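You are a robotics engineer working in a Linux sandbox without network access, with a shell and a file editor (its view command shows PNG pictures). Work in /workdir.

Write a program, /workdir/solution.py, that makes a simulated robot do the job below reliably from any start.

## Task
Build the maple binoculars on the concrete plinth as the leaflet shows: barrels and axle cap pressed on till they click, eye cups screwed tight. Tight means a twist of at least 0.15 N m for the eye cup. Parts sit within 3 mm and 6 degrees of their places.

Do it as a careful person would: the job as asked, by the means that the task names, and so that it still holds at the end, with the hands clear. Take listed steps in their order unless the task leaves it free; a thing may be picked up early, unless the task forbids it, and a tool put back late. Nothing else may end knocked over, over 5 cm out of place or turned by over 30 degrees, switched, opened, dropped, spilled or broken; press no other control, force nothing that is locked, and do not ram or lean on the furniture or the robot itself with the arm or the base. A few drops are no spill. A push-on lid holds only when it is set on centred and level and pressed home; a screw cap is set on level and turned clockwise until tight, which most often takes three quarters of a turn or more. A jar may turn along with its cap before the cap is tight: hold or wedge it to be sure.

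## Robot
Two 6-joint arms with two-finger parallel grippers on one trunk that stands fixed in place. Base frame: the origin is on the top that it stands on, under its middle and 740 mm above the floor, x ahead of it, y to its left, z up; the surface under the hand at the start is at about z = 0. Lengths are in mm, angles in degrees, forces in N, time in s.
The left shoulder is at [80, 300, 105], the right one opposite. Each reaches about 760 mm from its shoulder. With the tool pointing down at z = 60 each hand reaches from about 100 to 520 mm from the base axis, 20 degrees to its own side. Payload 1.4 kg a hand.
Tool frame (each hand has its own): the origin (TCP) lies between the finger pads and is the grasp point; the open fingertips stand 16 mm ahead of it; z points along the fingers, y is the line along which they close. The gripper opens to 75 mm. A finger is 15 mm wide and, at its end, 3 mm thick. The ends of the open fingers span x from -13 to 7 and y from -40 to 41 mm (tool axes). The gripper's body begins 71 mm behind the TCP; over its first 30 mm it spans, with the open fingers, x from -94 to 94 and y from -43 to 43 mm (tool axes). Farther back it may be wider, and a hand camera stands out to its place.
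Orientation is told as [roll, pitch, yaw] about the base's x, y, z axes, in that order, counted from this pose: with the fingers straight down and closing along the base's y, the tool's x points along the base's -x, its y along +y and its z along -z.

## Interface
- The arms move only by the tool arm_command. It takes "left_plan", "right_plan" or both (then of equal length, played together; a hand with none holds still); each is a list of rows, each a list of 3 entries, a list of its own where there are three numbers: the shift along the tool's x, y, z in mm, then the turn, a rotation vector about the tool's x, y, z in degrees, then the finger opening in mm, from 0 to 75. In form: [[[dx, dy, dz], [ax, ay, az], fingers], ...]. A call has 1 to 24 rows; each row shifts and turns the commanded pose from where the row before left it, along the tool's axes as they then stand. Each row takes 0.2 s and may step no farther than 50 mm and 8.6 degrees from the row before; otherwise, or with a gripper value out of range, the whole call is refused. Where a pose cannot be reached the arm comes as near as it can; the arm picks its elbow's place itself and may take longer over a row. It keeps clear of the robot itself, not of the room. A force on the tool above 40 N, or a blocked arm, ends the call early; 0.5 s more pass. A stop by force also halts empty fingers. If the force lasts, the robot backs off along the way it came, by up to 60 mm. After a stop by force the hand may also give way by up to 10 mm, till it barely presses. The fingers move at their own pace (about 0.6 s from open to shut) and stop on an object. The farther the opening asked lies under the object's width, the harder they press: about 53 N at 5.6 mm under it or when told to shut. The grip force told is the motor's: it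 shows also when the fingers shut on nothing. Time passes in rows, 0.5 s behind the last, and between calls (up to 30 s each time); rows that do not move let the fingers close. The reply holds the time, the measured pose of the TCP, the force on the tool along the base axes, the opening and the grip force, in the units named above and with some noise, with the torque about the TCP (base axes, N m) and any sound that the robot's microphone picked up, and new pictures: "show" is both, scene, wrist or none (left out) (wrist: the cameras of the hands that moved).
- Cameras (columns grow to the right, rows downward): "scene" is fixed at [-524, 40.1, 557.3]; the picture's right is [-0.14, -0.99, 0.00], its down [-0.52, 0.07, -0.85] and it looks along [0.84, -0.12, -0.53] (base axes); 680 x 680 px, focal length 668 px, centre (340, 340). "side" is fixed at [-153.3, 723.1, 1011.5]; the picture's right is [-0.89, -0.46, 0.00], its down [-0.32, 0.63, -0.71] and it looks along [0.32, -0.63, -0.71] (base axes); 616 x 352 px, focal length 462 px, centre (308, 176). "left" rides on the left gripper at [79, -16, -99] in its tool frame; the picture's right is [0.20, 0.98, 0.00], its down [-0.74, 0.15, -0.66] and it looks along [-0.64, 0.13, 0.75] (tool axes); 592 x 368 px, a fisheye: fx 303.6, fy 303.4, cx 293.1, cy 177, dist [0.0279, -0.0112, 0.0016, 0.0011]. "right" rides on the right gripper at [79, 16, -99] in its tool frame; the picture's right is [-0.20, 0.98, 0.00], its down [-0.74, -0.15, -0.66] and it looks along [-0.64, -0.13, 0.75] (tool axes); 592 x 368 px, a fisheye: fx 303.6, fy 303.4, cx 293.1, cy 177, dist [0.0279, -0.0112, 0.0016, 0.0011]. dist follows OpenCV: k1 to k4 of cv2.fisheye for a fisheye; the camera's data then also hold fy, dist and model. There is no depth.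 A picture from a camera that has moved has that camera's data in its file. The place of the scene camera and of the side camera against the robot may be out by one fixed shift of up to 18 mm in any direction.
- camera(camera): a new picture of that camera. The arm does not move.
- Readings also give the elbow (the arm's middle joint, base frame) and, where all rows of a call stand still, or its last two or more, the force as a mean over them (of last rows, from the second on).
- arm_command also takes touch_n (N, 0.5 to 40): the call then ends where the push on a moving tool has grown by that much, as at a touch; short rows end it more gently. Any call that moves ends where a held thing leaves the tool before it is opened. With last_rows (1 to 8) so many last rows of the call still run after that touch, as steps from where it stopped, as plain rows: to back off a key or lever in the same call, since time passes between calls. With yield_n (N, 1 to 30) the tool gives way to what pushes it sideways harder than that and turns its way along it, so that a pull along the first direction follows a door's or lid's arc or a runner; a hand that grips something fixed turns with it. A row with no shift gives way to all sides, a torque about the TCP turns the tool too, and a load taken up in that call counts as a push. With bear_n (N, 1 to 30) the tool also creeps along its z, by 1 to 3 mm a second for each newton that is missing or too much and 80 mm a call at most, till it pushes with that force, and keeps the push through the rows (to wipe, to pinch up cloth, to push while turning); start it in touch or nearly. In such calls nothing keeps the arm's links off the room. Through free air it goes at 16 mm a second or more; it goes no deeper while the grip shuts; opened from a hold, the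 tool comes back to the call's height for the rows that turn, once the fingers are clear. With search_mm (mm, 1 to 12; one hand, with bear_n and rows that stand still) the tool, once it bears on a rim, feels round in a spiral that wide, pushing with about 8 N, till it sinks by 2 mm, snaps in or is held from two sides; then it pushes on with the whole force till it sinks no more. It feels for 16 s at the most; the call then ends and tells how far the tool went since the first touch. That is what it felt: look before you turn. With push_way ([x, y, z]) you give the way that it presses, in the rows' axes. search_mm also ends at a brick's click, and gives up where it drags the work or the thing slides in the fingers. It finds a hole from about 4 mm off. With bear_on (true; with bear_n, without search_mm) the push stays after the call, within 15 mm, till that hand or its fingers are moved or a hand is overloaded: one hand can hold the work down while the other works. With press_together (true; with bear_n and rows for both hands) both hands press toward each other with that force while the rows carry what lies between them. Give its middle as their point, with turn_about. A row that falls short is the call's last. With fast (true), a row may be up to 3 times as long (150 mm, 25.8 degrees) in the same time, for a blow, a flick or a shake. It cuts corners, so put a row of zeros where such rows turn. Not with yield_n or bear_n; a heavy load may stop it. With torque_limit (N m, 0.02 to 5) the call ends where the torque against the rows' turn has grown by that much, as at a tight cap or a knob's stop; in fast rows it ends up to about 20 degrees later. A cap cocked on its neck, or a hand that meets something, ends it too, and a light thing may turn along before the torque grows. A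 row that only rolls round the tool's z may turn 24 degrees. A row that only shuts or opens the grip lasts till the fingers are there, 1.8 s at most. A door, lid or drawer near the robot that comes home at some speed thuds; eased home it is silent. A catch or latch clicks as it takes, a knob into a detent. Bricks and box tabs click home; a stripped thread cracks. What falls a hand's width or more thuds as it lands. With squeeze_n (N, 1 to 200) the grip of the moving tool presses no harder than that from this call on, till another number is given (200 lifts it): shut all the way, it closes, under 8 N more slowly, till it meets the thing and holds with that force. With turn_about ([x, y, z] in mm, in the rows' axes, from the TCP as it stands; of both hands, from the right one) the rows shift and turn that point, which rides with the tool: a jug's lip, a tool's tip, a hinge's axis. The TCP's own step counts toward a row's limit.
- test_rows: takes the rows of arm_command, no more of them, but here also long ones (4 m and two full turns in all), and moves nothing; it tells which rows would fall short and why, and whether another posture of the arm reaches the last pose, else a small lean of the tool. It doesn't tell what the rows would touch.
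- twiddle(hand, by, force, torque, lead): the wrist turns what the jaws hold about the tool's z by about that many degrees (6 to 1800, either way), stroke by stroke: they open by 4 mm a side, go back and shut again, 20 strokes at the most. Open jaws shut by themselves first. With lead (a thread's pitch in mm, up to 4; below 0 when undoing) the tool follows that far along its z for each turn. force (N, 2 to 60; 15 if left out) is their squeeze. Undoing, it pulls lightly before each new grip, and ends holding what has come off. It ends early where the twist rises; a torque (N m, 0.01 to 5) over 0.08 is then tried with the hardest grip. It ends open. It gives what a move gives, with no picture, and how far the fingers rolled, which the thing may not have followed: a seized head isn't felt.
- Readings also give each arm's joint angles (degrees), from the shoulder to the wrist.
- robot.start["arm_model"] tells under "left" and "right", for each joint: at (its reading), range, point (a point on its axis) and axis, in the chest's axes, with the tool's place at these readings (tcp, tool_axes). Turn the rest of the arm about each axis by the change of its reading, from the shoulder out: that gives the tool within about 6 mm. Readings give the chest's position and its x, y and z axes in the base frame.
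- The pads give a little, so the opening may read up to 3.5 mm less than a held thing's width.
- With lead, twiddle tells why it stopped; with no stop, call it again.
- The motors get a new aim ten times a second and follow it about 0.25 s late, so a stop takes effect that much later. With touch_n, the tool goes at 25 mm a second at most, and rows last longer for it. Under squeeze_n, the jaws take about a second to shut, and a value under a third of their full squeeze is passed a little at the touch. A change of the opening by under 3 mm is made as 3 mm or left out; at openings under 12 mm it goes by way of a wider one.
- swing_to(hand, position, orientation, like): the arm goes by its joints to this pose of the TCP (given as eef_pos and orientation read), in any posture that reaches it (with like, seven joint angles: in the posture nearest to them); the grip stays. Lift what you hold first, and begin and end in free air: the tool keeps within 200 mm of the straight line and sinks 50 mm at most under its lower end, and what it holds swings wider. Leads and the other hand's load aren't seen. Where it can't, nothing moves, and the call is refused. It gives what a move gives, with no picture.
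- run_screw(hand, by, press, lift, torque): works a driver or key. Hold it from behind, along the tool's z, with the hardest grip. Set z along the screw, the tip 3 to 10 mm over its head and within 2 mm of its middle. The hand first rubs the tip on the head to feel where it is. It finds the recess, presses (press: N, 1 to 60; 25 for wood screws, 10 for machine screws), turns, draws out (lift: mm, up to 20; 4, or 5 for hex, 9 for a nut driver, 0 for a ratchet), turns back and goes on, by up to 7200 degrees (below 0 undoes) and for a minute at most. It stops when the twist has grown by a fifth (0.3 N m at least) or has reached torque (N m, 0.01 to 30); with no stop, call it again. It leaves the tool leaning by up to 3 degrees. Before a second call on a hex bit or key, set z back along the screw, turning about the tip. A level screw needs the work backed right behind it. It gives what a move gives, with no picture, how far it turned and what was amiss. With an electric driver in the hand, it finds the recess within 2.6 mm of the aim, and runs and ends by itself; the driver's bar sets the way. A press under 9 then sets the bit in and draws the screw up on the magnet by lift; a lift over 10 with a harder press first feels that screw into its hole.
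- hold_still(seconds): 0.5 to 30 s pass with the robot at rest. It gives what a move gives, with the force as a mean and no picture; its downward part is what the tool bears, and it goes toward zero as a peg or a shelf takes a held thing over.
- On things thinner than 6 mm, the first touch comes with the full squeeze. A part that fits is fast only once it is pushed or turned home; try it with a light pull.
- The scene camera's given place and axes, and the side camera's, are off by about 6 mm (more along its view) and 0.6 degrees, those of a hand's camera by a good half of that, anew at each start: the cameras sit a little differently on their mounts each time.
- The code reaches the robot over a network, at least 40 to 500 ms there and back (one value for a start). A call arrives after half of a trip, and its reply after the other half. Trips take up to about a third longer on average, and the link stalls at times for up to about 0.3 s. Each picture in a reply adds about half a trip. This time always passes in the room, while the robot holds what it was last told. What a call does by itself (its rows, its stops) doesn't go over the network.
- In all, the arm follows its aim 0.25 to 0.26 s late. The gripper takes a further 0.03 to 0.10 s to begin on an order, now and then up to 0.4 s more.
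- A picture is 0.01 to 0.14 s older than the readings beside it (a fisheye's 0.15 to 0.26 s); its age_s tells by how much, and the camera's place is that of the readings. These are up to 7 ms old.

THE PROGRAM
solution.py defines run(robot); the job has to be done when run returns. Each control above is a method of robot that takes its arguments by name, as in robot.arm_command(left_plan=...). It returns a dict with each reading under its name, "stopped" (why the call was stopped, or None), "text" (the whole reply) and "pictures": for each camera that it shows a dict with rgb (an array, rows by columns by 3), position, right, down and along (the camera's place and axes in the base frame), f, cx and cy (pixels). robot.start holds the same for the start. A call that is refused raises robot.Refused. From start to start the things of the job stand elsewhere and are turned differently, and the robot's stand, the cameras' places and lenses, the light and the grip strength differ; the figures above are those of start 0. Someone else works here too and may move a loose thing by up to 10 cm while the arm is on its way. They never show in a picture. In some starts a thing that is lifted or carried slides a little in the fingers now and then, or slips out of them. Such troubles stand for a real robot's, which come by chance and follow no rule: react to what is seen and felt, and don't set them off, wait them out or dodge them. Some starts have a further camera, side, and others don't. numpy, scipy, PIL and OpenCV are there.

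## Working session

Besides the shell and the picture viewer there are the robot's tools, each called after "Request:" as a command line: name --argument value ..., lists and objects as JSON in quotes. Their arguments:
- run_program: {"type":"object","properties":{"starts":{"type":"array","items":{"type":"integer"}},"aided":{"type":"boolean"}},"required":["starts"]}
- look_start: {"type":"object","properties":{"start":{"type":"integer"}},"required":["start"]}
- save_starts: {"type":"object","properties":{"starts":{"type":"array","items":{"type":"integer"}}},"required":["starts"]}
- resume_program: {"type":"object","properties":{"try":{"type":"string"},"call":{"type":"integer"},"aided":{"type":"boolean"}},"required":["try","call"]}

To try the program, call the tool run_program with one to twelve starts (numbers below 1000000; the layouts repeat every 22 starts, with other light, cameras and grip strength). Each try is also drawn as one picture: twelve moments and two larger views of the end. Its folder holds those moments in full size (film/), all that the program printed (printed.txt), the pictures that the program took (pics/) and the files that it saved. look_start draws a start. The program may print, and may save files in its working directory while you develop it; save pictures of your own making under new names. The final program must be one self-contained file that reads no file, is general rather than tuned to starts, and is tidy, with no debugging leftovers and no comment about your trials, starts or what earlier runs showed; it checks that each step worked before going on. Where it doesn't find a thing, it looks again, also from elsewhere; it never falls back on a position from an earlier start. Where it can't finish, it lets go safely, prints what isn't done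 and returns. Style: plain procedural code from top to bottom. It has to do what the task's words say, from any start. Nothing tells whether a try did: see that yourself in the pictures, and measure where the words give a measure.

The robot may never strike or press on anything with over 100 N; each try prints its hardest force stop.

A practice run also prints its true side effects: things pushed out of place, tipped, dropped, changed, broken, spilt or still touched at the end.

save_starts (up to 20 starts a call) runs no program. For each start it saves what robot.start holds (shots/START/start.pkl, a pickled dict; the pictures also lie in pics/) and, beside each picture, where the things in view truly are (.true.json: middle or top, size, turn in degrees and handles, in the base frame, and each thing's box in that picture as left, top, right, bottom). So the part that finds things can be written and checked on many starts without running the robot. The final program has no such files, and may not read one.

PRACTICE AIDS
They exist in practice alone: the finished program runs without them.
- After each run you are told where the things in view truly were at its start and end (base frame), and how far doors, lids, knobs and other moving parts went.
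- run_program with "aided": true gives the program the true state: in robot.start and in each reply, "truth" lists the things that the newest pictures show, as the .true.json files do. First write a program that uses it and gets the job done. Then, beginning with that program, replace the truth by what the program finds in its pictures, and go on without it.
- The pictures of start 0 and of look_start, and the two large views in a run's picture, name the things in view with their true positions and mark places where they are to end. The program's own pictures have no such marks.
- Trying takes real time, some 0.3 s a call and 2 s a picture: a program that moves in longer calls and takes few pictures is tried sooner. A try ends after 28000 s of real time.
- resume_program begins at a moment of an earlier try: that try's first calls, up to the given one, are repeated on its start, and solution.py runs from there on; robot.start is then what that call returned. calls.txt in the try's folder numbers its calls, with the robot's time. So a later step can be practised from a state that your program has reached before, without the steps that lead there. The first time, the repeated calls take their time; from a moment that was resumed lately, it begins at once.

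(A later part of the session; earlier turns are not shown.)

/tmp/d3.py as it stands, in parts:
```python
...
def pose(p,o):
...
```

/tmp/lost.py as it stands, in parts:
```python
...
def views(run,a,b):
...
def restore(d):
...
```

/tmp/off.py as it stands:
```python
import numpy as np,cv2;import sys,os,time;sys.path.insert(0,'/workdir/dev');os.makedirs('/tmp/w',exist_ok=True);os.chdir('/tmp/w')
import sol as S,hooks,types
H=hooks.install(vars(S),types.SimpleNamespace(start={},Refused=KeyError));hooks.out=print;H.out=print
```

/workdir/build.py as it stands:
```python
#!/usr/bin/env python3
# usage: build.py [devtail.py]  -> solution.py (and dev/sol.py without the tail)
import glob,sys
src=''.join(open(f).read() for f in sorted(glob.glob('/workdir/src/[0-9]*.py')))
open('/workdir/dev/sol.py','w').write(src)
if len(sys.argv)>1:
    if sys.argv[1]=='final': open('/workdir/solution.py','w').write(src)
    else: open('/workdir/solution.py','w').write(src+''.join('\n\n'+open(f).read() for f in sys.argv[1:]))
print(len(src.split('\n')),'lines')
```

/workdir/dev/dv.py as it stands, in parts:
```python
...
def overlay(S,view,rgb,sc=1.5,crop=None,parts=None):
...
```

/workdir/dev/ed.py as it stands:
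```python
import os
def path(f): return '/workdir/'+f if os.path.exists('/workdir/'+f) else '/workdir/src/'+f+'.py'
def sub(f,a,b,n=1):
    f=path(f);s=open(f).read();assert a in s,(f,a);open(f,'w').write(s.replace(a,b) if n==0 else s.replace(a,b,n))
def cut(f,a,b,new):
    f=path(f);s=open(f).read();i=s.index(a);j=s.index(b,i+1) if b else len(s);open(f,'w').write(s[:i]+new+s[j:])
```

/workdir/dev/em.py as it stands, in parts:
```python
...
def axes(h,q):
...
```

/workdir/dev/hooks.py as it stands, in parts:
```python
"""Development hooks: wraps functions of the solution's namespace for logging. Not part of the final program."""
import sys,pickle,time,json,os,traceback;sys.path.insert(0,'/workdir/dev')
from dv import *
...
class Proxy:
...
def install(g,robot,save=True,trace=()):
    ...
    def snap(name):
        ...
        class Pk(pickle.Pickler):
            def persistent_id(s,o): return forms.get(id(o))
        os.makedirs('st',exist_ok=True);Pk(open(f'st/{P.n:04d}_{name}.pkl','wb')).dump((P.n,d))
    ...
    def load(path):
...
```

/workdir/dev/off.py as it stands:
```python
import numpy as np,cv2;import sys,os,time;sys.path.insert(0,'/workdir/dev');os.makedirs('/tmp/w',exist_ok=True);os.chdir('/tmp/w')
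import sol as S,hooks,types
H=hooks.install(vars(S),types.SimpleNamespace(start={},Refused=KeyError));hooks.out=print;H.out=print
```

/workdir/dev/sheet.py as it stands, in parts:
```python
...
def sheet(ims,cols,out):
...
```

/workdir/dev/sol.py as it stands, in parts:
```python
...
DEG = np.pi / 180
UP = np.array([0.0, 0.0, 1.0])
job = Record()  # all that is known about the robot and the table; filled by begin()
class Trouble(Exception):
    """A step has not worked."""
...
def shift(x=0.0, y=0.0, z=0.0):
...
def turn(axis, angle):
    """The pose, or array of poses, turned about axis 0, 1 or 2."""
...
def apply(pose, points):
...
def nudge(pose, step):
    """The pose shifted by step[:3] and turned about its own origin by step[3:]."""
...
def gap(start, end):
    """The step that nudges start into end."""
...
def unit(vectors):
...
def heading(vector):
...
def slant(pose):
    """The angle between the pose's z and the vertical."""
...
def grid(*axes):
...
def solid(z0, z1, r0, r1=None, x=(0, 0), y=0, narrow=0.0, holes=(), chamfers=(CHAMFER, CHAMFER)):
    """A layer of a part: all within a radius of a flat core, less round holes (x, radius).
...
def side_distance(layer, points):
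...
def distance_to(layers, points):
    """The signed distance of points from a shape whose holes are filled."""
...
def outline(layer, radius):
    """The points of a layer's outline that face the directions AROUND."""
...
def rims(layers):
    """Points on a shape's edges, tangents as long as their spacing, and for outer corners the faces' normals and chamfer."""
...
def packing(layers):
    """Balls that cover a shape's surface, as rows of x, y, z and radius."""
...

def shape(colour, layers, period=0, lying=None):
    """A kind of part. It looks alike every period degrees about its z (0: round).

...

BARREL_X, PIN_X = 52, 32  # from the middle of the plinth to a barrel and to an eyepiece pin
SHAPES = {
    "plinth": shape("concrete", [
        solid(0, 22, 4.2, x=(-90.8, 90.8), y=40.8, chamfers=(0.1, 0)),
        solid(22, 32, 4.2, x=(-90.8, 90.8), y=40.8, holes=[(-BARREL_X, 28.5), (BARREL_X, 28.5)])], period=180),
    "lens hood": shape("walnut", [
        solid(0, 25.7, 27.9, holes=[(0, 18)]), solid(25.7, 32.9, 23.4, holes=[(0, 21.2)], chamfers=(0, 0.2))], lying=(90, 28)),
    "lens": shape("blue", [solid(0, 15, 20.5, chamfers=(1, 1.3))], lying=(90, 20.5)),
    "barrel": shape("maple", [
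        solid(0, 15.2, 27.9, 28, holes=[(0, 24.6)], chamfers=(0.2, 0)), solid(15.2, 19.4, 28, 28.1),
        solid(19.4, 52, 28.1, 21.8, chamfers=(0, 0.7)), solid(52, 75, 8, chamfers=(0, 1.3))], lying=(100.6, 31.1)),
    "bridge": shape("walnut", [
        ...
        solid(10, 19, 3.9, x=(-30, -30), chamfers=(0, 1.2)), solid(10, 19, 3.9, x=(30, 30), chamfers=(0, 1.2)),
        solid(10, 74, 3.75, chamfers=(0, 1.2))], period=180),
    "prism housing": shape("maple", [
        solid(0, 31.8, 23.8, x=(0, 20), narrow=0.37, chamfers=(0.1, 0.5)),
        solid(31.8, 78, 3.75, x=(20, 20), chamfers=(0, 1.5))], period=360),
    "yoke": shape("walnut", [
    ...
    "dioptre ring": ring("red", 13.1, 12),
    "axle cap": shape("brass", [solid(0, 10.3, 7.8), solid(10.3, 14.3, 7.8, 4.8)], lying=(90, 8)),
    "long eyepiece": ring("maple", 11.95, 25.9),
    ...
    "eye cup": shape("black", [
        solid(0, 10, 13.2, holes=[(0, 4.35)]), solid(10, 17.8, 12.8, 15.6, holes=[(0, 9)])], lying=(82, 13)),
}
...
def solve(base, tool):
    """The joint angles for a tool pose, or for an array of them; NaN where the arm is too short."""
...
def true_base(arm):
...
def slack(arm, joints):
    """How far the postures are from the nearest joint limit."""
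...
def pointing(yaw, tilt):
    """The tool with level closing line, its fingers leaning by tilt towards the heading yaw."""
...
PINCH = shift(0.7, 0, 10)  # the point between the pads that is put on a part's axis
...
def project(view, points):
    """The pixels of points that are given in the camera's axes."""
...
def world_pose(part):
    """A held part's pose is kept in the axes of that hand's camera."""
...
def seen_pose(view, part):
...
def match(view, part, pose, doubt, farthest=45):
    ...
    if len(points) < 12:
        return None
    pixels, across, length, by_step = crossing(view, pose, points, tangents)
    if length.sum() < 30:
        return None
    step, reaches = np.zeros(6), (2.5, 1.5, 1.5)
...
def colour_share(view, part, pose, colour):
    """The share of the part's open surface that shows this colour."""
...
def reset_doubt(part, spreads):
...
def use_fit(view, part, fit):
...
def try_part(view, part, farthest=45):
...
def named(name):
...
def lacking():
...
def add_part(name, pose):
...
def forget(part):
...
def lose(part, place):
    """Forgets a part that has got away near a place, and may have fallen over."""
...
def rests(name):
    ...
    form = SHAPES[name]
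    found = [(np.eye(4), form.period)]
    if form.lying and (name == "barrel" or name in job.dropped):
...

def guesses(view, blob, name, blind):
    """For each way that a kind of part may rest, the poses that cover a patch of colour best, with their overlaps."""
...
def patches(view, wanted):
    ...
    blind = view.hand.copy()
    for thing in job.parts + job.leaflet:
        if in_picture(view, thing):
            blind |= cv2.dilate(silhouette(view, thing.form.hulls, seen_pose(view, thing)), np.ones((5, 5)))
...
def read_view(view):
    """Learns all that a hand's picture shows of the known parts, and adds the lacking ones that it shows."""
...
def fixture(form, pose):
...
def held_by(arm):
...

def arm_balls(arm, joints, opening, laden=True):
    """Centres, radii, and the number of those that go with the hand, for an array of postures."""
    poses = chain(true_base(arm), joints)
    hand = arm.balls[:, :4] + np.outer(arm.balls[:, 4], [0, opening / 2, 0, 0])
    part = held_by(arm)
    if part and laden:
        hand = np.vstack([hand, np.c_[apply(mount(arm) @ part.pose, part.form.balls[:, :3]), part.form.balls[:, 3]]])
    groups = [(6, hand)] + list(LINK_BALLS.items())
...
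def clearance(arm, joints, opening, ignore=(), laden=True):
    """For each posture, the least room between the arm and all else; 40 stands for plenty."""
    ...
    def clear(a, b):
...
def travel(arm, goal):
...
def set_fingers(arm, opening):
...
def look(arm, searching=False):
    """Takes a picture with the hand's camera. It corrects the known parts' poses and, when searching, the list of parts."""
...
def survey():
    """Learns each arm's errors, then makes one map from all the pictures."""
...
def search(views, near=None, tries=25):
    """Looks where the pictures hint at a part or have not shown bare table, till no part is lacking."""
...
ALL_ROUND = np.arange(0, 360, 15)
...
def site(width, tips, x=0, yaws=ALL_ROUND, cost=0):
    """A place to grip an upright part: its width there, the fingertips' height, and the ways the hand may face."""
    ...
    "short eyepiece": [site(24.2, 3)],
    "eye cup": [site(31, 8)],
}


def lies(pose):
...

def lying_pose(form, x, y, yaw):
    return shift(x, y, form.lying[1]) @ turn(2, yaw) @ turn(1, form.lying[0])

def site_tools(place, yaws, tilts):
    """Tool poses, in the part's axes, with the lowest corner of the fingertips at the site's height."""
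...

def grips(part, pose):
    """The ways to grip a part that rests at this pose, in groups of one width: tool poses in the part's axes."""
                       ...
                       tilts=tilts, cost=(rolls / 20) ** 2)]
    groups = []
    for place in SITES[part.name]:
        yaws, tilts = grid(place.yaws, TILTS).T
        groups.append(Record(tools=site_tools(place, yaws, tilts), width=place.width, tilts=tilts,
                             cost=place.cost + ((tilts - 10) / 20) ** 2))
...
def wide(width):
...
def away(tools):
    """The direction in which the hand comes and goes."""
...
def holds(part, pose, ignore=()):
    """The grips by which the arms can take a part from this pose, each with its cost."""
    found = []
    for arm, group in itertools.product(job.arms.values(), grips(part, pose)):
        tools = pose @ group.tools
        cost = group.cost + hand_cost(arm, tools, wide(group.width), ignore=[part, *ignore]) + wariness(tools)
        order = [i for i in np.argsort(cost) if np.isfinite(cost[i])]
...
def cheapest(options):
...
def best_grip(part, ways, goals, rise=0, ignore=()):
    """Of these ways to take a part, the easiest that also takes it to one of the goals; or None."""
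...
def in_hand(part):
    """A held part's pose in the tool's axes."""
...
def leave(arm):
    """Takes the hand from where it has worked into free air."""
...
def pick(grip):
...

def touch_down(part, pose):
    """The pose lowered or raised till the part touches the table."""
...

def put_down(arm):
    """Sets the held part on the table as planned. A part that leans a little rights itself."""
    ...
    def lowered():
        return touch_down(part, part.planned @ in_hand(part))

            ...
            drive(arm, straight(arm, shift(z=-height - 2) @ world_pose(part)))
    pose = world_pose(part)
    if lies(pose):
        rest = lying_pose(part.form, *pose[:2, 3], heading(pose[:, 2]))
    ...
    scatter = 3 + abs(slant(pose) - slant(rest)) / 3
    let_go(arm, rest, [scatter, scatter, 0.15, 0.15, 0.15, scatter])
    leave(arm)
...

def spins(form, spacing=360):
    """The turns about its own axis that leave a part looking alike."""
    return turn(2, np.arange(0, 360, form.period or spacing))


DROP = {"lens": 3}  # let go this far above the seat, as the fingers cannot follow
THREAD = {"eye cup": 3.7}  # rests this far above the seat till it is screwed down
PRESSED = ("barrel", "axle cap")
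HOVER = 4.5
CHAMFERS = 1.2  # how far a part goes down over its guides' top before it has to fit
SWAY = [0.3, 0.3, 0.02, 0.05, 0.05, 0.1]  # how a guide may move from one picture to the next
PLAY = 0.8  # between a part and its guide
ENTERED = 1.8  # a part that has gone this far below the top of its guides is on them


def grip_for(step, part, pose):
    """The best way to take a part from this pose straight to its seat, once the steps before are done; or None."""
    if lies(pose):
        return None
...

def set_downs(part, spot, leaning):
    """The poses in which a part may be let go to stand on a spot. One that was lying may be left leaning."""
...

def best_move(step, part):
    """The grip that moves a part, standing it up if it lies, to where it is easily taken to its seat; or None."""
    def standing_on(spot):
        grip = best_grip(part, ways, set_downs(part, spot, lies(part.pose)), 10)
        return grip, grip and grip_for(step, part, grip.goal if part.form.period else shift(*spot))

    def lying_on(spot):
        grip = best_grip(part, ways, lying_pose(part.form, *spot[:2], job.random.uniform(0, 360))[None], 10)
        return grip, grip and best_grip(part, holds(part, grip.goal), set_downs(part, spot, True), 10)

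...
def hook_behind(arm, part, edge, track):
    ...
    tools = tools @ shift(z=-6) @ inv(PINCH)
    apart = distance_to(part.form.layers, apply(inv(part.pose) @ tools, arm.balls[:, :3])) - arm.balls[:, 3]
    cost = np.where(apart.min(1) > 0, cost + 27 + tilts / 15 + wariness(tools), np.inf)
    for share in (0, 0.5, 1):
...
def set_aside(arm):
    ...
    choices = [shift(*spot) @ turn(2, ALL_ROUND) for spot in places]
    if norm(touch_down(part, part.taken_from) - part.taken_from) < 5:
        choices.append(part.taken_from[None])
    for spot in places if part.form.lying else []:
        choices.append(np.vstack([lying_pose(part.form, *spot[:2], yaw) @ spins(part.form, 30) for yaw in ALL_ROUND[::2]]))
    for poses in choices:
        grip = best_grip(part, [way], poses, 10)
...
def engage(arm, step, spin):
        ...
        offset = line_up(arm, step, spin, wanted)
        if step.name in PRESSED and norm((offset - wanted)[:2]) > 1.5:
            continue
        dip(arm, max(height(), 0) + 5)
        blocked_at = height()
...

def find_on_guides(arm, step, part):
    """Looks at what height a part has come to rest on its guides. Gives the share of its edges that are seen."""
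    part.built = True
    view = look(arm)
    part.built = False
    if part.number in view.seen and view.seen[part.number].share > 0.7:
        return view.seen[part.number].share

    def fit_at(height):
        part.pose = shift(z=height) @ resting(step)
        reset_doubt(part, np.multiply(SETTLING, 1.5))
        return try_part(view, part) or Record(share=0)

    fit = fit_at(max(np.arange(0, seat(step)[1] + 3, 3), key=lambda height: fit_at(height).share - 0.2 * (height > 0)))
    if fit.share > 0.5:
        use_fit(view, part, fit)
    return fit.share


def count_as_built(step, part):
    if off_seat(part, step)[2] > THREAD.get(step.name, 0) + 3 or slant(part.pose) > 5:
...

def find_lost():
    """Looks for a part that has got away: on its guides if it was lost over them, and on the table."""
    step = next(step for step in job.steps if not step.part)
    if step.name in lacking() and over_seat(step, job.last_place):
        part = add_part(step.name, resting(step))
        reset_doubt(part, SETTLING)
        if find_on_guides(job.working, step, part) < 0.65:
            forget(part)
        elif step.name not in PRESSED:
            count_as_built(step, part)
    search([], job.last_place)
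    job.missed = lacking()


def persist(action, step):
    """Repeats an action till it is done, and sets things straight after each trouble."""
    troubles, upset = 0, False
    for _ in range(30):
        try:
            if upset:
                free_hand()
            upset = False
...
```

```bash
cd /workdir; cat > /tmp/e1.py <<'E'
import sys;sys.path.insert(0,'/workdir/dev')
from ed import *
cut('1_base','def shape(colour','BARREL_X, PIN_X','''def touch_down(form, pose):
    """The pose lowered or raised till a shape touches the table."""
    return shift(z=-apply(pose, form.skin)[:, 2].min()) @ pose


def tipped(form, angle, side):
    """The pose of a shape on the table that is tipped by an angle, towards a heading in its own axes."""
    return touch_down(form, turn(1, angle) @ turn(2, -side))


def shape(colour, layers, period=0, falls=()):
    """A kind of part. It looks alike every period degrees about its z (0: round).

    falls gives the angle and the side to which it is tipped, for each way that it may lie.
    """
    hulls = [np.vstack([np.c_[outline(layer, r)[::6], np.full(30, z)]
                        for z, r in ((layer.z0, layer.r0), (layer.z1, layer.r1))]) for layer in layers]
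    skin = np.vstack(hulls)
    middle = (skin.min(0) + skin.max(0)) / 2
    form = Record(colour=colour, layers=layers, period=period, rims=rims(layers), balls=packing(layers), hulls=hulls,
                  body=[hull for hull, layer in zip(hulls, layers) if layer.r0 + layer.y > 5],
                  skin=skin, middle=middle, size=norm(skin - middle, axis=1).max())
    form.fallen = [tipped(form, *fall) for fall in falls]
    return form


def ring(colour, radius, height):
    return shape(colour, [solid(0, height, radius, holes=[(0, 4.4)], chamfers=(0.4, 0.7))], falls=[(90, 0)])


''')
sub('1_base','lying=(90, 28))','falls=[(90, 0)])')
sub('1_base','lying=(90, 20.5)','falls=[(90, 0)]')
sub('1_base','lying=(100.6, 31.1)','falls=[(100.6, 0)]')
sub('1_base','lying=(90, 8)','falls=[(90, 0)]')
sub('1_base','lying=(82, 13)','falls=[(82, 0)]')
sub('1_base','solid(10, 74, 3.75, chamfers=(0, 1.2))], period=180)','solid(10, 74, 3.75, chamfers=(0, 1.2))], period=180, falls=[(105, 90)])')
sub('1_base','chamfers=(0, 1.5))], period=360)','chamfers=(0, 1.5))], period=360, falls=[(90, 68.3), (90, -68.3)])')
cut('4_find','    found = [(np.eye(4), form.period)]','def guesses','''    fallen = form.fallen if name == "barrel" or name in job.dropped else []
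    return [(np.eye(4), form.period)] + [(rest, 360) for rest in fallen]


''')
sub('4_find','for thing in job.parts + job.leaflet:\n        if in_picture','for thing in job.parts + job.leaflet + job.planned:\n        if in_picture')
sub('7_hand','''    "eye cup": [site(31, 8)],
}
''','''    "eye cup": [site(31, 8)],
}
LYING_SITES = {"barrel": (0, 0, 16), "bridge": (0, 0, 42), "prism housing": (20, 0, 50)}  # the others: by their middle
''')
cut('7_hand','def lying_pose(','def site_tools','''def spins(form, spacing=360):
    """The turns about its own axis that leave a part looking alike."""
    return turn(2, np.arange(0, 360, form.period or spacing))


def at_rest(form, pose):
    """How a part that is let go in this pose comes to rest on the table."""
    ups = np.vstack([(rest @ spins(form, 5))[:, 2, :3] for rest in [np.eye(4)] + form.fallen]) @ pose[:3, :3].T
    up = ups[ups[:, 2].argmax()]
    return touch_down(form, nudge(pose, np.r_[0, 0, 0, unit(np.cross(up, UP)) * np.arccos(min(up[2], 1)) / DEG]))


def room_to(arm, form, tools, opening):
    """The least room between the hand and a shape, for tool poses in the shape's axes."""
    return (distance_to(form.layers, apply(tools, opened_balls(arm, opening)[:, :3])) - arm.balls[:, 3]).min(1)


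''')
cut('8_build','def spins(','DROP =','')
cut('7_hand','def grips(','    groups = []','''def grips(arm, part, pose):
    """The ways to grip a part that rests at this pose, in groups of one width: tool poses in the part's axes."""
    if lies(pose):
        rolls, yaws, tilts = grid((-30, -15, 0, 15, 30), (0, 180), np.arange(-40, 63, 6)).T
        point = np.array(LYING_SITES.get(part.name, part.form.middle))
        level = inv(pose @ shift(*point)) @ shift(*apply(pose, point)) @ turn(2, heading(pose[:, 2]))
        width = -2 * side_distance(next(layer for layer in part.form.layers if layer.z1 > point[2]), point)
        tools = shift(*point) @ turn(2, rolls) @ level @ pointing(yaws, tilts) @ inv(PINCH)
        cost = np.where(room_to(arm, part.form, tools, wide(width)) > 2, (rolls / 20) ** 2, np.inf)
        return [Record(arm=arm, tools=tools, width=width, tilts=tilts, cost=cost)]
''')
sub('7_hand','groups.append(Record(tools=site_tools','groups.append(Record(arm=arm, tools=site_tools')
sub('7_hand','''    for arm, group in itertools.product(job.arms.values(), grips(part, pose)):
        tools = pose @ group.tools
''','''    for group in [group for arm in job.arms.values() for group in grips(arm, part, pose)]:
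        arm, tools = group.arm, pose @ group.tools
''')
cut('7_hand','def touch_down(','def put_down','')
sub('7_hand','touch_down(part, part.planned @','touch_down(part.form, part.planned @')
cut('7_hand','    pose = world_pose(part)\n    if lies(pose):','    let_go(arm, rest','''    rest = at_rest(part.form, world_pose(part))
    scatter = 3 + abs(slant(world_pose(part)) - slant(rest)) / 3
''')
sub('5_move','''def arm_balls(arm, joints, opening, laden=True):''','''def opened_balls(arm, opening):
    return arm.balls[:, :4] + np.outer(arm.balls[:, 4], [0, opening / 2, 0, 0])


def arm_balls(arm, joints, opening, laden=True):''')
sub('5_move','''    hand = arm.balls[:, :4] + np.outer(arm.balls[:, 4], [0, opening / 2, 0, 0])
    part = held_by(arm)
''','''    hand, part = opened_balls(arm, opening), held_by(arm)
''')
cut('8_build','def set_downs','def best_move','''def set_downs(part, spot, pose):
    """The poses in which a part that is taken from a pose may be let go to stand on a spot. From lying, it may lean."""
    if lies(pose):
        return np.vstack([shift(*spot) @ turn(2, ALL_ROUND[::2]) @ tipped(part.form, lean, heading(-pose[2])) for lean in (0, 14, 28)])
    return shift(*spot) @ turn(2, job.random.uniform(0, 360, 1) if part.form.period else ALL_ROUND)


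''')
sub('8_build','set_downs(part, spot, lies(part.pose)), 10)','set_downs(part, spot, part.pose), 10)')
sub('8_build','grip_for(step, part, grip.goal if part.form.period else shift(*spot))','grip_for(step, part, at_rest(part.form, grip.goal))')
sub('8_build','''        grip = best_grip(part, ways, lying_pose(part.form, *spot[:2], job.random.uniform(0, 360))[None], 10)
        return grip, grip and best_grip(part, holds(part, grip.goal), set_downs(part, spot, True), 10)''',
'''        goals = shift(*spot) @ turn(2, job.random.uniform(0, 360, 1)) @ shift(*-part.pose[:2, 3]) @ part.pose
        grip = best_grip(part, ways, goals, 10)
        return grip, grip and best_grip(part, holds(part, grip.goal), set_downs(part, spot, grip.goal), 10)''')
sub('8_build','''    apart = distance_to(part.form.layers, apply(inv(part.pose) @ tools, arm.balls[:, :3])) - arm.balls[:, 3]
    cost = np.where(apart.min(1) > 0, cost''','''    cost = np.where(room_to(arm, part.form, inv(part.pose) @ tools, 0) > 0, cost''')
sub('8_build','norm(touch_down(part, part.taken_from)','norm(touch_down(part.form, part.taken_from)')
sub('8_build','''    for spot in places if part.form.lying else []:
        choices.append(np.vstack([lying_pose(part.form, *spot[:2], yaw) @ spins(part.form, 30) for yaw in ALL_ROUND[::2]]))
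''','''    for spot, rest in itertools.product(places, part.form.fallen):
        choices.append(np.vstack([shift(*spot) @ turn(2, yaw) @ rest @ spins(part.form, 30) for yaw in ALL_ROUND[::2]]))
''')
sub('8_build','''    part = held_by(arm)
    place, depth = seat(step)
    sight_line''','''    part = held_by(arm)
    (place, depth), gripped = seat(step), part.pose
    sight_line''')
sub('8_build','''        if step.name in PRESSED and norm((offset - wanted)[:2]) > 1.5:
            continue
''','''        if step.name in PRESSED and norm(gap(gripped, part.pose)[:3]) > 2:
            raise Trouble(f"the {part.name} has slid in the fingers")
        if step.name in PRESSED and norm((offset - wanted)[:2]) > 1:
            continue
''')
cut('8_build','def find_on_guides','def count_as_built','''def find_on_guides(arm, step, part):
    """Looks at what height a part has come to rest on its guides. Tells how plainly its edges and colour show there."""
    def fit_at(height):
        part.pose = shift(z=height) @ resting(step)
        reset_doubt(part, np.multiply(SETTLING, 1.5))
        return try_part(view, part) or Record(share=0)

    part.built = True
    view = look(arm)
    part.built = False
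    fit = view.seen.get(part.number)
    if not fit or fit.share < 0.7:
        fit = fit_at(max(np.arange(0, seat(step)[1] + 3, 3), key=lambda height: fit_at(height).share - 0.2 * (height > 0)))
        if fit.share > 0.5:
            use_fit(view, part, fit)
    return min(fit.share, 4 * colour_share(view, part, seen_pose(view, part), part.form.colour))


''')
sub('8_build','''    find_on_guides(arm, step, part)
    count_as_built''','''    if find_on_guides(arm, step, part) < 0.2:
        lose(part, part.pose[:3, 3])
        raise Trouble(f"the {part.name} has not stayed on")
    count_as_built''')
cut('9_run','def find_lost','def persist','''def find_lost():
    """Looks for a part that has got away. One that seems to have dropped on to its guides must not be on the table, too."""
    step = next(step for step in job.steps if not step.part)
    job.planned = []
    if step.name in lacking() and over_seat(step, job.last_place):
        part = add_part(step.name, resting(step))
        reset_doubt(part, SETTLING)
        if find_on_guides(job.working, step, part) > 0.45:
            job.planned = [fixture(part.form, part.pose)]
        forget(part)
    search([], job.last_place)
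    seeming, job.planned = job.planned, []
    if seeming and step.name in lacking():
        part = add_part(step.name, seeming[0].pose)
        reset_doubt(part, SETTLING)
        if step.name not in PRESSED:
            count_as_built(step, part)
    job.missed = lacking()


''')
E
python3 /tmp/e1.py; grep -n "\.height\|lying" src/*.py dev/hooks.py | cut -c1-150; ./build.py; cat > /tmp/a3.py <<'E'
exec(open('/tmp/lost.py').read().split("if __name__")[0])
H.load('040_start46/st/0473_pick');S.job.dropped.add('prism housing')
for k,f in S.SHAPES.items(): print(k,[r[2,3].round(2) for r in f.fallen])
ok=0;tot=0
for n,d in views('040_start46',486,900):
    v,rgb=restore(d);t0=time.time();S.read_view(v)
    hs=[p for p in S.named('prism housing') if not p.built]
    if hs: p=hs[0];print(n,'%.1fs'%(time.time()-t0),p.pose[:3,3],'slant %.1f'%S.slant(p.pose),'head %.0f side %.0f'%(S.heading(p.pose[:,2]),S.heading(-p.pose[2])),'%.2f %.0f'%(v.seen[p.number].share,v.seen[p.number].length))
    tot+=1
    if tot>45: break
E
python3 /tmp/a3.py
```

```text
src/8_build.py:94:    """The poses in which a part that is taken from a pose may be let go to stand on a spot. From lying, it may lean."""
src/8_build.py:106:    def lying_on(spot):
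src/8_build.py:114:    for attempt in (standing_on, lying_on) if lies(part.pose) else (standing_on,):
src/8_build.py:234:    """Puts the held part back on the table: standing on a handy spot, else where it was taken, else lying."""
2582 lines
plinth []
lens hood [np.float64(27.9)]
lens [np.float64(20.5)]
barrel [np.float64(31.18)]
bridge [np.float64(22.76)]
prism housing [np.float64(23.72), np.float64(23.77)]
yoke []
focus ring [np.float64(13.1)]
dioptre ring [np.float64(13.1)]
axle cap [np.float64(7.8)]
long eyepiece [np.float64(11.95)]
short eyepiece [np.float64(11.95)]
eye cup [np.float64(13.07)]
490 0.2s [ 317.25 -149.2    24.24] slant 88.6 head 34 side -67 0.74 258
492 0.2s [ 343.1  -130.96   24.71] slant 90.7 head -146 side 68 0.79 346
495 0.2s [ 344.53 -131.22   24.2 ] slant 91.7 head -146 side 67 0.86 320
497 0.2s [ 343.63 -131.43   24.23] slant 90.3 head -146 side 68 0.73 318
499 0.2s [ 343.61 -130.96   24.43] slant 90.5 head -146 side 68 0.85 332
502 0.2s [ 317.55 -149.88   24.84] slant 89.3 head 33 side -68 0.75 234
505 0.2s [ 343.69 -131.31   24.47] slant 91.5 head -145 side 68 0.80 347
508 0.2s [ 344.02 -131.32   24.31] slant 91.7 head -147 side 67 0.93 222
515 0.2s [ 342.86 -129.48   24.88] slant 90.6 head -145 side 68 0.77 256
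518 0.2s [ 343.29 -129.15   25.52] slant 91.0 head -146 side 68 0.77 240
520 0.2s [ 343.09 -130.97   24.9 ] slant 91.0 head -146 side 67 0.76 269
527 0.2s [ 343.69 -131.78   24.65] slant 91.4 head -146 side 67 0.80 310
530 0.2s [ 342.56 -130.68   25.02] slant 90.9 head -145 side 68 0.86 297
533 0.2s [ 344.24 -132.94   25.17] slant 90.6 head -147 side 68 0.81 229
536 0.2s [ 318.17 -149.27   23.68] slant 89.2 head 35 side -68 0.74 207
538 0.2s [ 343.97 -131.21   23.91] slant 90.7 head -146 side 68 0.83 260
541 0.2s [ 343.81 -131.72   24.97] slant 90.6 head -146 side 67 0.80 198
543 0.2s [ 345.15 -130.55   23.31] slant 91.3 head -146 side 67 0.81 245
546 0.2s [ 343.18 -130.98   25.73] slant 90.9 head -146 side 68 0.96 189
549 0.2s [ 343.78 -131.38   24.34] slant 90.3 head -147 side 69 0.76 227
553 0.2s [ 342.87 -128.99   25.01] slant 90.5 head -146 side 68 0.79 220
555 0.2s [ 346.27 -128.38   25.06] slant 94.9 head -138 side 68 0.65 191
564 0.2s [ 343.27 -131.24   24.8 ] slant 90.8 head -146 side 68 0.79 383
568 0.2s [ 343.61 -130.87   24.6 ] slant 91.7 head -146 side 67 0.85 341
571 0.2s [ 343.66 -131.59   24.35] slant 90.5 head -146 side 68 0.73 317
574 0.2s [ 343.46 -131.02   24.55] slant 89.8 head -146 side 68 0.81 304
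576 0.2s [ 317.6  -149.63   24.55] slant 89.5 head 33 side -68 0.77 238
578 0.2s [ 317.22 -149.33   24.46] slant 88.9 head 34 side -67 0.71 252
581 0.2s [ 344.8  -131.24   23.98] slant 91.5 head -146 side 68 0.81 304
583 0.2s [ 343.3  -131.08   24.69] slant 91.1 head -145 side 68 0.79 293
589 0.2s [ 343.31 -129.92   24.77] slant 90.7 head -145 side 67 0.81 267
591 0.2s [ 343.42 -129.67   25.25] slant 90.7 head -146 side 68 0.80 251
598 0.2s [ 344.07 -131.3    24.4 ] slant 91.6 head -146 side 68 0.87 208
601 0.2s [ 343.48 -130.92   24.53] slant 90.8 head -146 side 67 0.72 262
603 0.2s [ 344.32 -133.03   25.06] slant 90.4 head -147 side 67 0.84 233
606 0.2s [ 317.42 -148.95   23.94] slant 89.0 head 34 side -68 0.71 227
608 0.2s [ 343.59 -131.11   24.45] slant 90.3 head -147 side 67 0.76 273
611 0.2s [ 344.3  -130.85   23.59] slant 90.8 head -146 side 68 0.85 257
613 0.2s [ 344.5  -130.71   23.51] slant 91.2 head -146 side 67 0.81 281
619 0.2s [ 343.92 -131.54   24.12] slant 90.1 head -147 side 68 0.77 227
621 0.2s [ 343.8  -130.88   24.57] slant 91.0 head -146 side 68 0.77 223
```

```bash
cd /workdir; cat > /tmp/a3.py <<'E'
exec(open('/tmp/lost.py').read().split("if __name__")[0])
H.load('040_start46/st/0473_pick');S.job.dropped.add('prism housing')
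tp=S.try_part;rec=[]
def tp2(view,part,farthest=45):
    f=tp(view,part,farthest)
    if farthest==3 and f and part.name=='prism housing' and S.lies(part.pose): rec.append((abs(S.heading(part.pose[:,2]))>90,f.share,f.length))
    return f
S.try_part=tp2;ims=[];bad=0;tot=0
for n,d in views('040_start46',486,1300):
    v,rgb=restore(d);rec.clear();S.read_view(v)
    hs=[p for p in S.named('prism housing') if not p.built]
    tot+=bool(hs)
    if hs and abs(S.heading(hs[0].pose[:,2]))<90:
        bad+=1
        print(n,'right',[(round(s,2),round(l)) for r,s,l in rec if r],'wrong',[(round(s,2),round(l)) for r,s,l in rec if not r])
        u=S.project(v,S.apply(S.seen_pose(v,hs[0]),np.array([5,0,16.])));im=np.pad(overlay(S,v,rgb,2)[::-1,::-1],((200,200),(200,200),(0,0)));x,y=(2*u).astype(int)+200
        ims.append(im[y-170:y+170,x-170:x+170][::-1,::-1].copy())
print(bad,tot)
if ims: sheet(ims[:8],4,'/workdir/v/a.png')
E
python3 /tmp/a3.py | sed 's/np.float64//g' | tail -22
```

```text
635 right [((0.33), 83), ((0.27), 66), ((0.81), 211)] wrong [((0.26), 50), ((0.41), 77), ((0.84), 170)]
639 right [((0.61), 250), ((0.72), 296), ((0.33), 137), ((0.22), 91)] wrong [((0.73), 258), ((0.73), 257)]
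651 right [((0.36), 136), ((0.67), 249), ((0.7), 254)] wrong [((0.73), 227), ((0.72), 229), ((0.72), 231)]
723 right [((0.35), 131), ((0.72), 271), ((0.71), 260)] wrong [((0.77), 236), ((0.77), 239), ((0.72), 234)]
725 right [((0.51), 208), ((0.67), 273)] wrong [((0.27), 100), ((0.68), 239), ((0.68), 237), ((0.68), 241)]
790 right [((0.61), 253), ((0.72), 300), ((0.71), 295)] wrong [((0.75), 267), ((0.74), 261), ((0.75), 266)]
803 right [((0.71), 265), ((0.33), 118), ((0.66), 240)] wrong [((0.71), 223), ((0.74), 230), ((0.69), 222)]
832 right [((0.85), 239), ((0.47), 135), ((0.86), 244)] wrong [((0.83), 173), ((0.8), 174), ((0.88), 177)]
867 right [((0.68), 287), ((0.31), 130)] wrong [((0.39), 146), ((0.42), 156), ((0.7), 277), ((0.7), 277)]
879 right [((0.31), 109), ((0.7), 260), ((0.67), 245)] wrong [((0.72), 225), ((0.71), 225), ((0.68), 217)]
938 right [((0.35), 131), ((0.72), 269), ((0.71), 259)] wrong [((0.76), 235), ((0.74), 236), ((0.73), 234)]
955 right [((0.52), 214), ((0.7), 290), ((0.41), 169), ((0.27), 107)] wrong [((0.71), 253), ((0.7), 244)]
984 right [((0.74), 310), ((0.73), 306), ((0.56), 232)] wrong [((0.7), 254), ((0.78), 254), ((0.69), 256)]
1019 right [((0.39), 145), ((0.74), 278), ((0.74), 267)] wrong [((0.78), 242), ((0.75), 238), ((0.74), 238)]
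1027 right [((0.7), 287), ((0.69), 282), ((0.7), 290)] wrong [((0.72), 253), ((0.71), 248), ((0.7), 247)]
1057 right [((0.77), 217), ((0.78), 220), ((0.31), 90)] wrong [((0.79), 161), ((0.81), 161), ((0.47), 105)]
1063 right [((0.69), 244), ((0.69), 243), ((0.69), 246)] wrong [((0.72), 228), ((0.71), 230), ((0.71), 220)]
1097 right [((0.6), 246), ((0.7), 288), ((0.72), 296), ((0.25), 100)] wrong [((0.71), 251), ((0.71), 249)]
1146 right [((0.78), 217), ((0.79), 222), ((0.27), 80)] wrong [((0.82), 169), ((0.44), 100), ((0.77), 155)]
1165 right [((0.69), 302), ((0.3), 125), ((0.33), 137)] wrong [((0.34), 129), ((0.37), 139), ((0.7), 276)]
1167 right [((0.33), 136), ((0.69), 282)] wrong [((0.36), 129), ((0.73), 257), ((0.73), 253), ((0.7), 247)]
27 230
```

```bash
cd /workdir; cat > /tmp/e2.py <<'E'
import sys;sys.path.insert(0,'/workdir/dev')
from ed import *
sub('4_find','''        return None
    on_table = table_round''','''        return None
    if lies(best.pose):  # its pin may seem to be hidden behind it, but the pose that shows the pin has more edges
        best = max((entry for entry in scored if lies(entry.pose) and entry.score > best.score - 0.12), key=lambda entry: entry.fit.length)
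    on_table = table_round''')
E
python3 /tmp/e2.py; ./build.py; python3 /tmp/a3.py | sed 's/np.float64//g' | tail -5; cat dev/t6.py; cat dev/t4.py
```

```text
2584 lines
0 229
def run(robot):
    import sys,time;sys.path.insert(0,'/workdir/dev');import hooks
    H=hooks.install(globals(),robot);H.max_calls=420;H.budget=8
    try:
        begin(H.P);survey();job.steps = leaflet_steps(named("plinth")[0]);[persist(prepare,s) for s in job.steps];print('prepared')
    except hooks.Budget as e: print(e)
    except Exception: hooks.out(hooks.traceback.format_exc());print(hooks.traceback.format_exc()[-160:])
    H.snap('end');H.finish()
def run(robot):
    import sys,time,json,glob;sys.path.insert(0,'/workdir/dev');import hooks
    H=hooks.install(globals(),robot);H.resume()
    try:
        for step in job.steps:
            if not step.done: persist(carry_out,step)
        if 'finish' in globals(): finish()
    except hooks.Budget as e: print(e)
    except Exception: hooks.out(hooks.traceback.format_exc());print(hooks.traceback.format_exc()[-160:])
    H.snap('end');H.finish()
```

```bash
cd /workdir; cat > dev/t8.py <<'E'
def run(robot):
    import sys,time;sys.path.insert(0,'/workdir/dev');import hooks
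    g=globals();H=hooks.install(g,robot);H.max_calls=560;H.budget=25
    seed=int(abs(sum(robot.start['right_joint angles']))*1000+np.asarray(robot.start['pictures']['right']['rgb']).sum())%2**31;R=np.random.default_rng(seed)
    seen={}
    f_look=g['look']
    def look3(arm,*a,**k):
        v=f_look(arm,*a,**k);now={}
        for t in H.P.truth or []: now.setdefault(t['name'],[]).append((tuple(int(c) for c in t['centre']),t.get('tilt',0)))
        for n,l in now.items(): seen.setdefault(n,set()).update(l)
        return v
    g['look']=look3
    def upright(step):
        lying=[p for p in loose(step) if lies(p.pose)]
        if step.name in lacking(): job.missed=[];raise Trouble('lacking')
        if lying and not move_nearer(step,lying[0]): raise Trouble('no way')
        return not lying
    try:
        begin(H.P);survey();job.steps=leaflet_steps(named("plinth")[0])
        for number in list(R.permutation([6,7]))+list(R.permutation([0,15,16,12,1,2,9,13,10,8])):
            step=job.steps[number]
            try:
                grip=cheapest(grip_for(step,p,p.pose) for p in loose(step))
                if not grip: H.say('SKIP',step.name);continue
                pick(grip);arm,part=grip.arm,grip.part
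                for k in range(300):
                    a=R.uniform(0,6.28);ang=R.uniform(0,25);w=world_pose(part);step6=np.r_[0,0,0,ang*np.cos(a),ang*np.sin(a),0];goal=nudge(w,step6)
                    if number in(6,7):
                        ang=R.uniform(55,75);side=R.choice([-1,1])*R.uniform(75,105)
                        goal=shift(*w[:2,3]+R.normal(size=2)*k/6,R.uniform(20,70))@turn(2,R.uniform(0,360))@tipped(part.form,ang,side)
                    q=solve(true_base(arm),goal@inv(in_hand(part)))
                    if slack(arm,q)>4 and clearance(arm,q[None],arm.width)[0]>15: break
                else: H.say('NOTILT')
                if k<299: travel(arm,q)
                w=world_pose(part);set_fingers(arm,min(arm.width+8,75));set_fingers(arm,0);seen.clear()
                H.say('DROP',step.name,w[:3,3],'slant %.0f'%slant(w));lose(part,w[:3,3]);leave(arm)
                find_lost();print('DROPPED',step.name,'z%.0f s%.0f'%(w[2,3],slant(w)),'->',[(x[0][2],x[1]) for x in seen.get(step.name,[])],'mine',['%.0f'%slant(p.pose) for p in loose(step)])
                if any(lies(p.pose) for p in loose(step)) or step.name in lacking():
                    if step.name in lacking(): find_lost()
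                    if step.name in lacking(): print('LOST',step.name);continue
                    persist(upright,step);seen.clear();look(job.working);print('  UP',[(x[0][2],x[1]) for x in seen.get(step.name,[])])
            except Trouble as e:
                print('trouble',e);free_hand()
                if lacking() and lacking()!=job.missed: find_lost()
    except hooks.Budget as e: print(e)
    except Exception: hooks.out(hooks.traceback.format_exc());print(hooks.traceback.format_exc()[-160:])
    H.snap('end');H.finish()
E
./build.py dev/t8.py
```

```text
2584 lines
```

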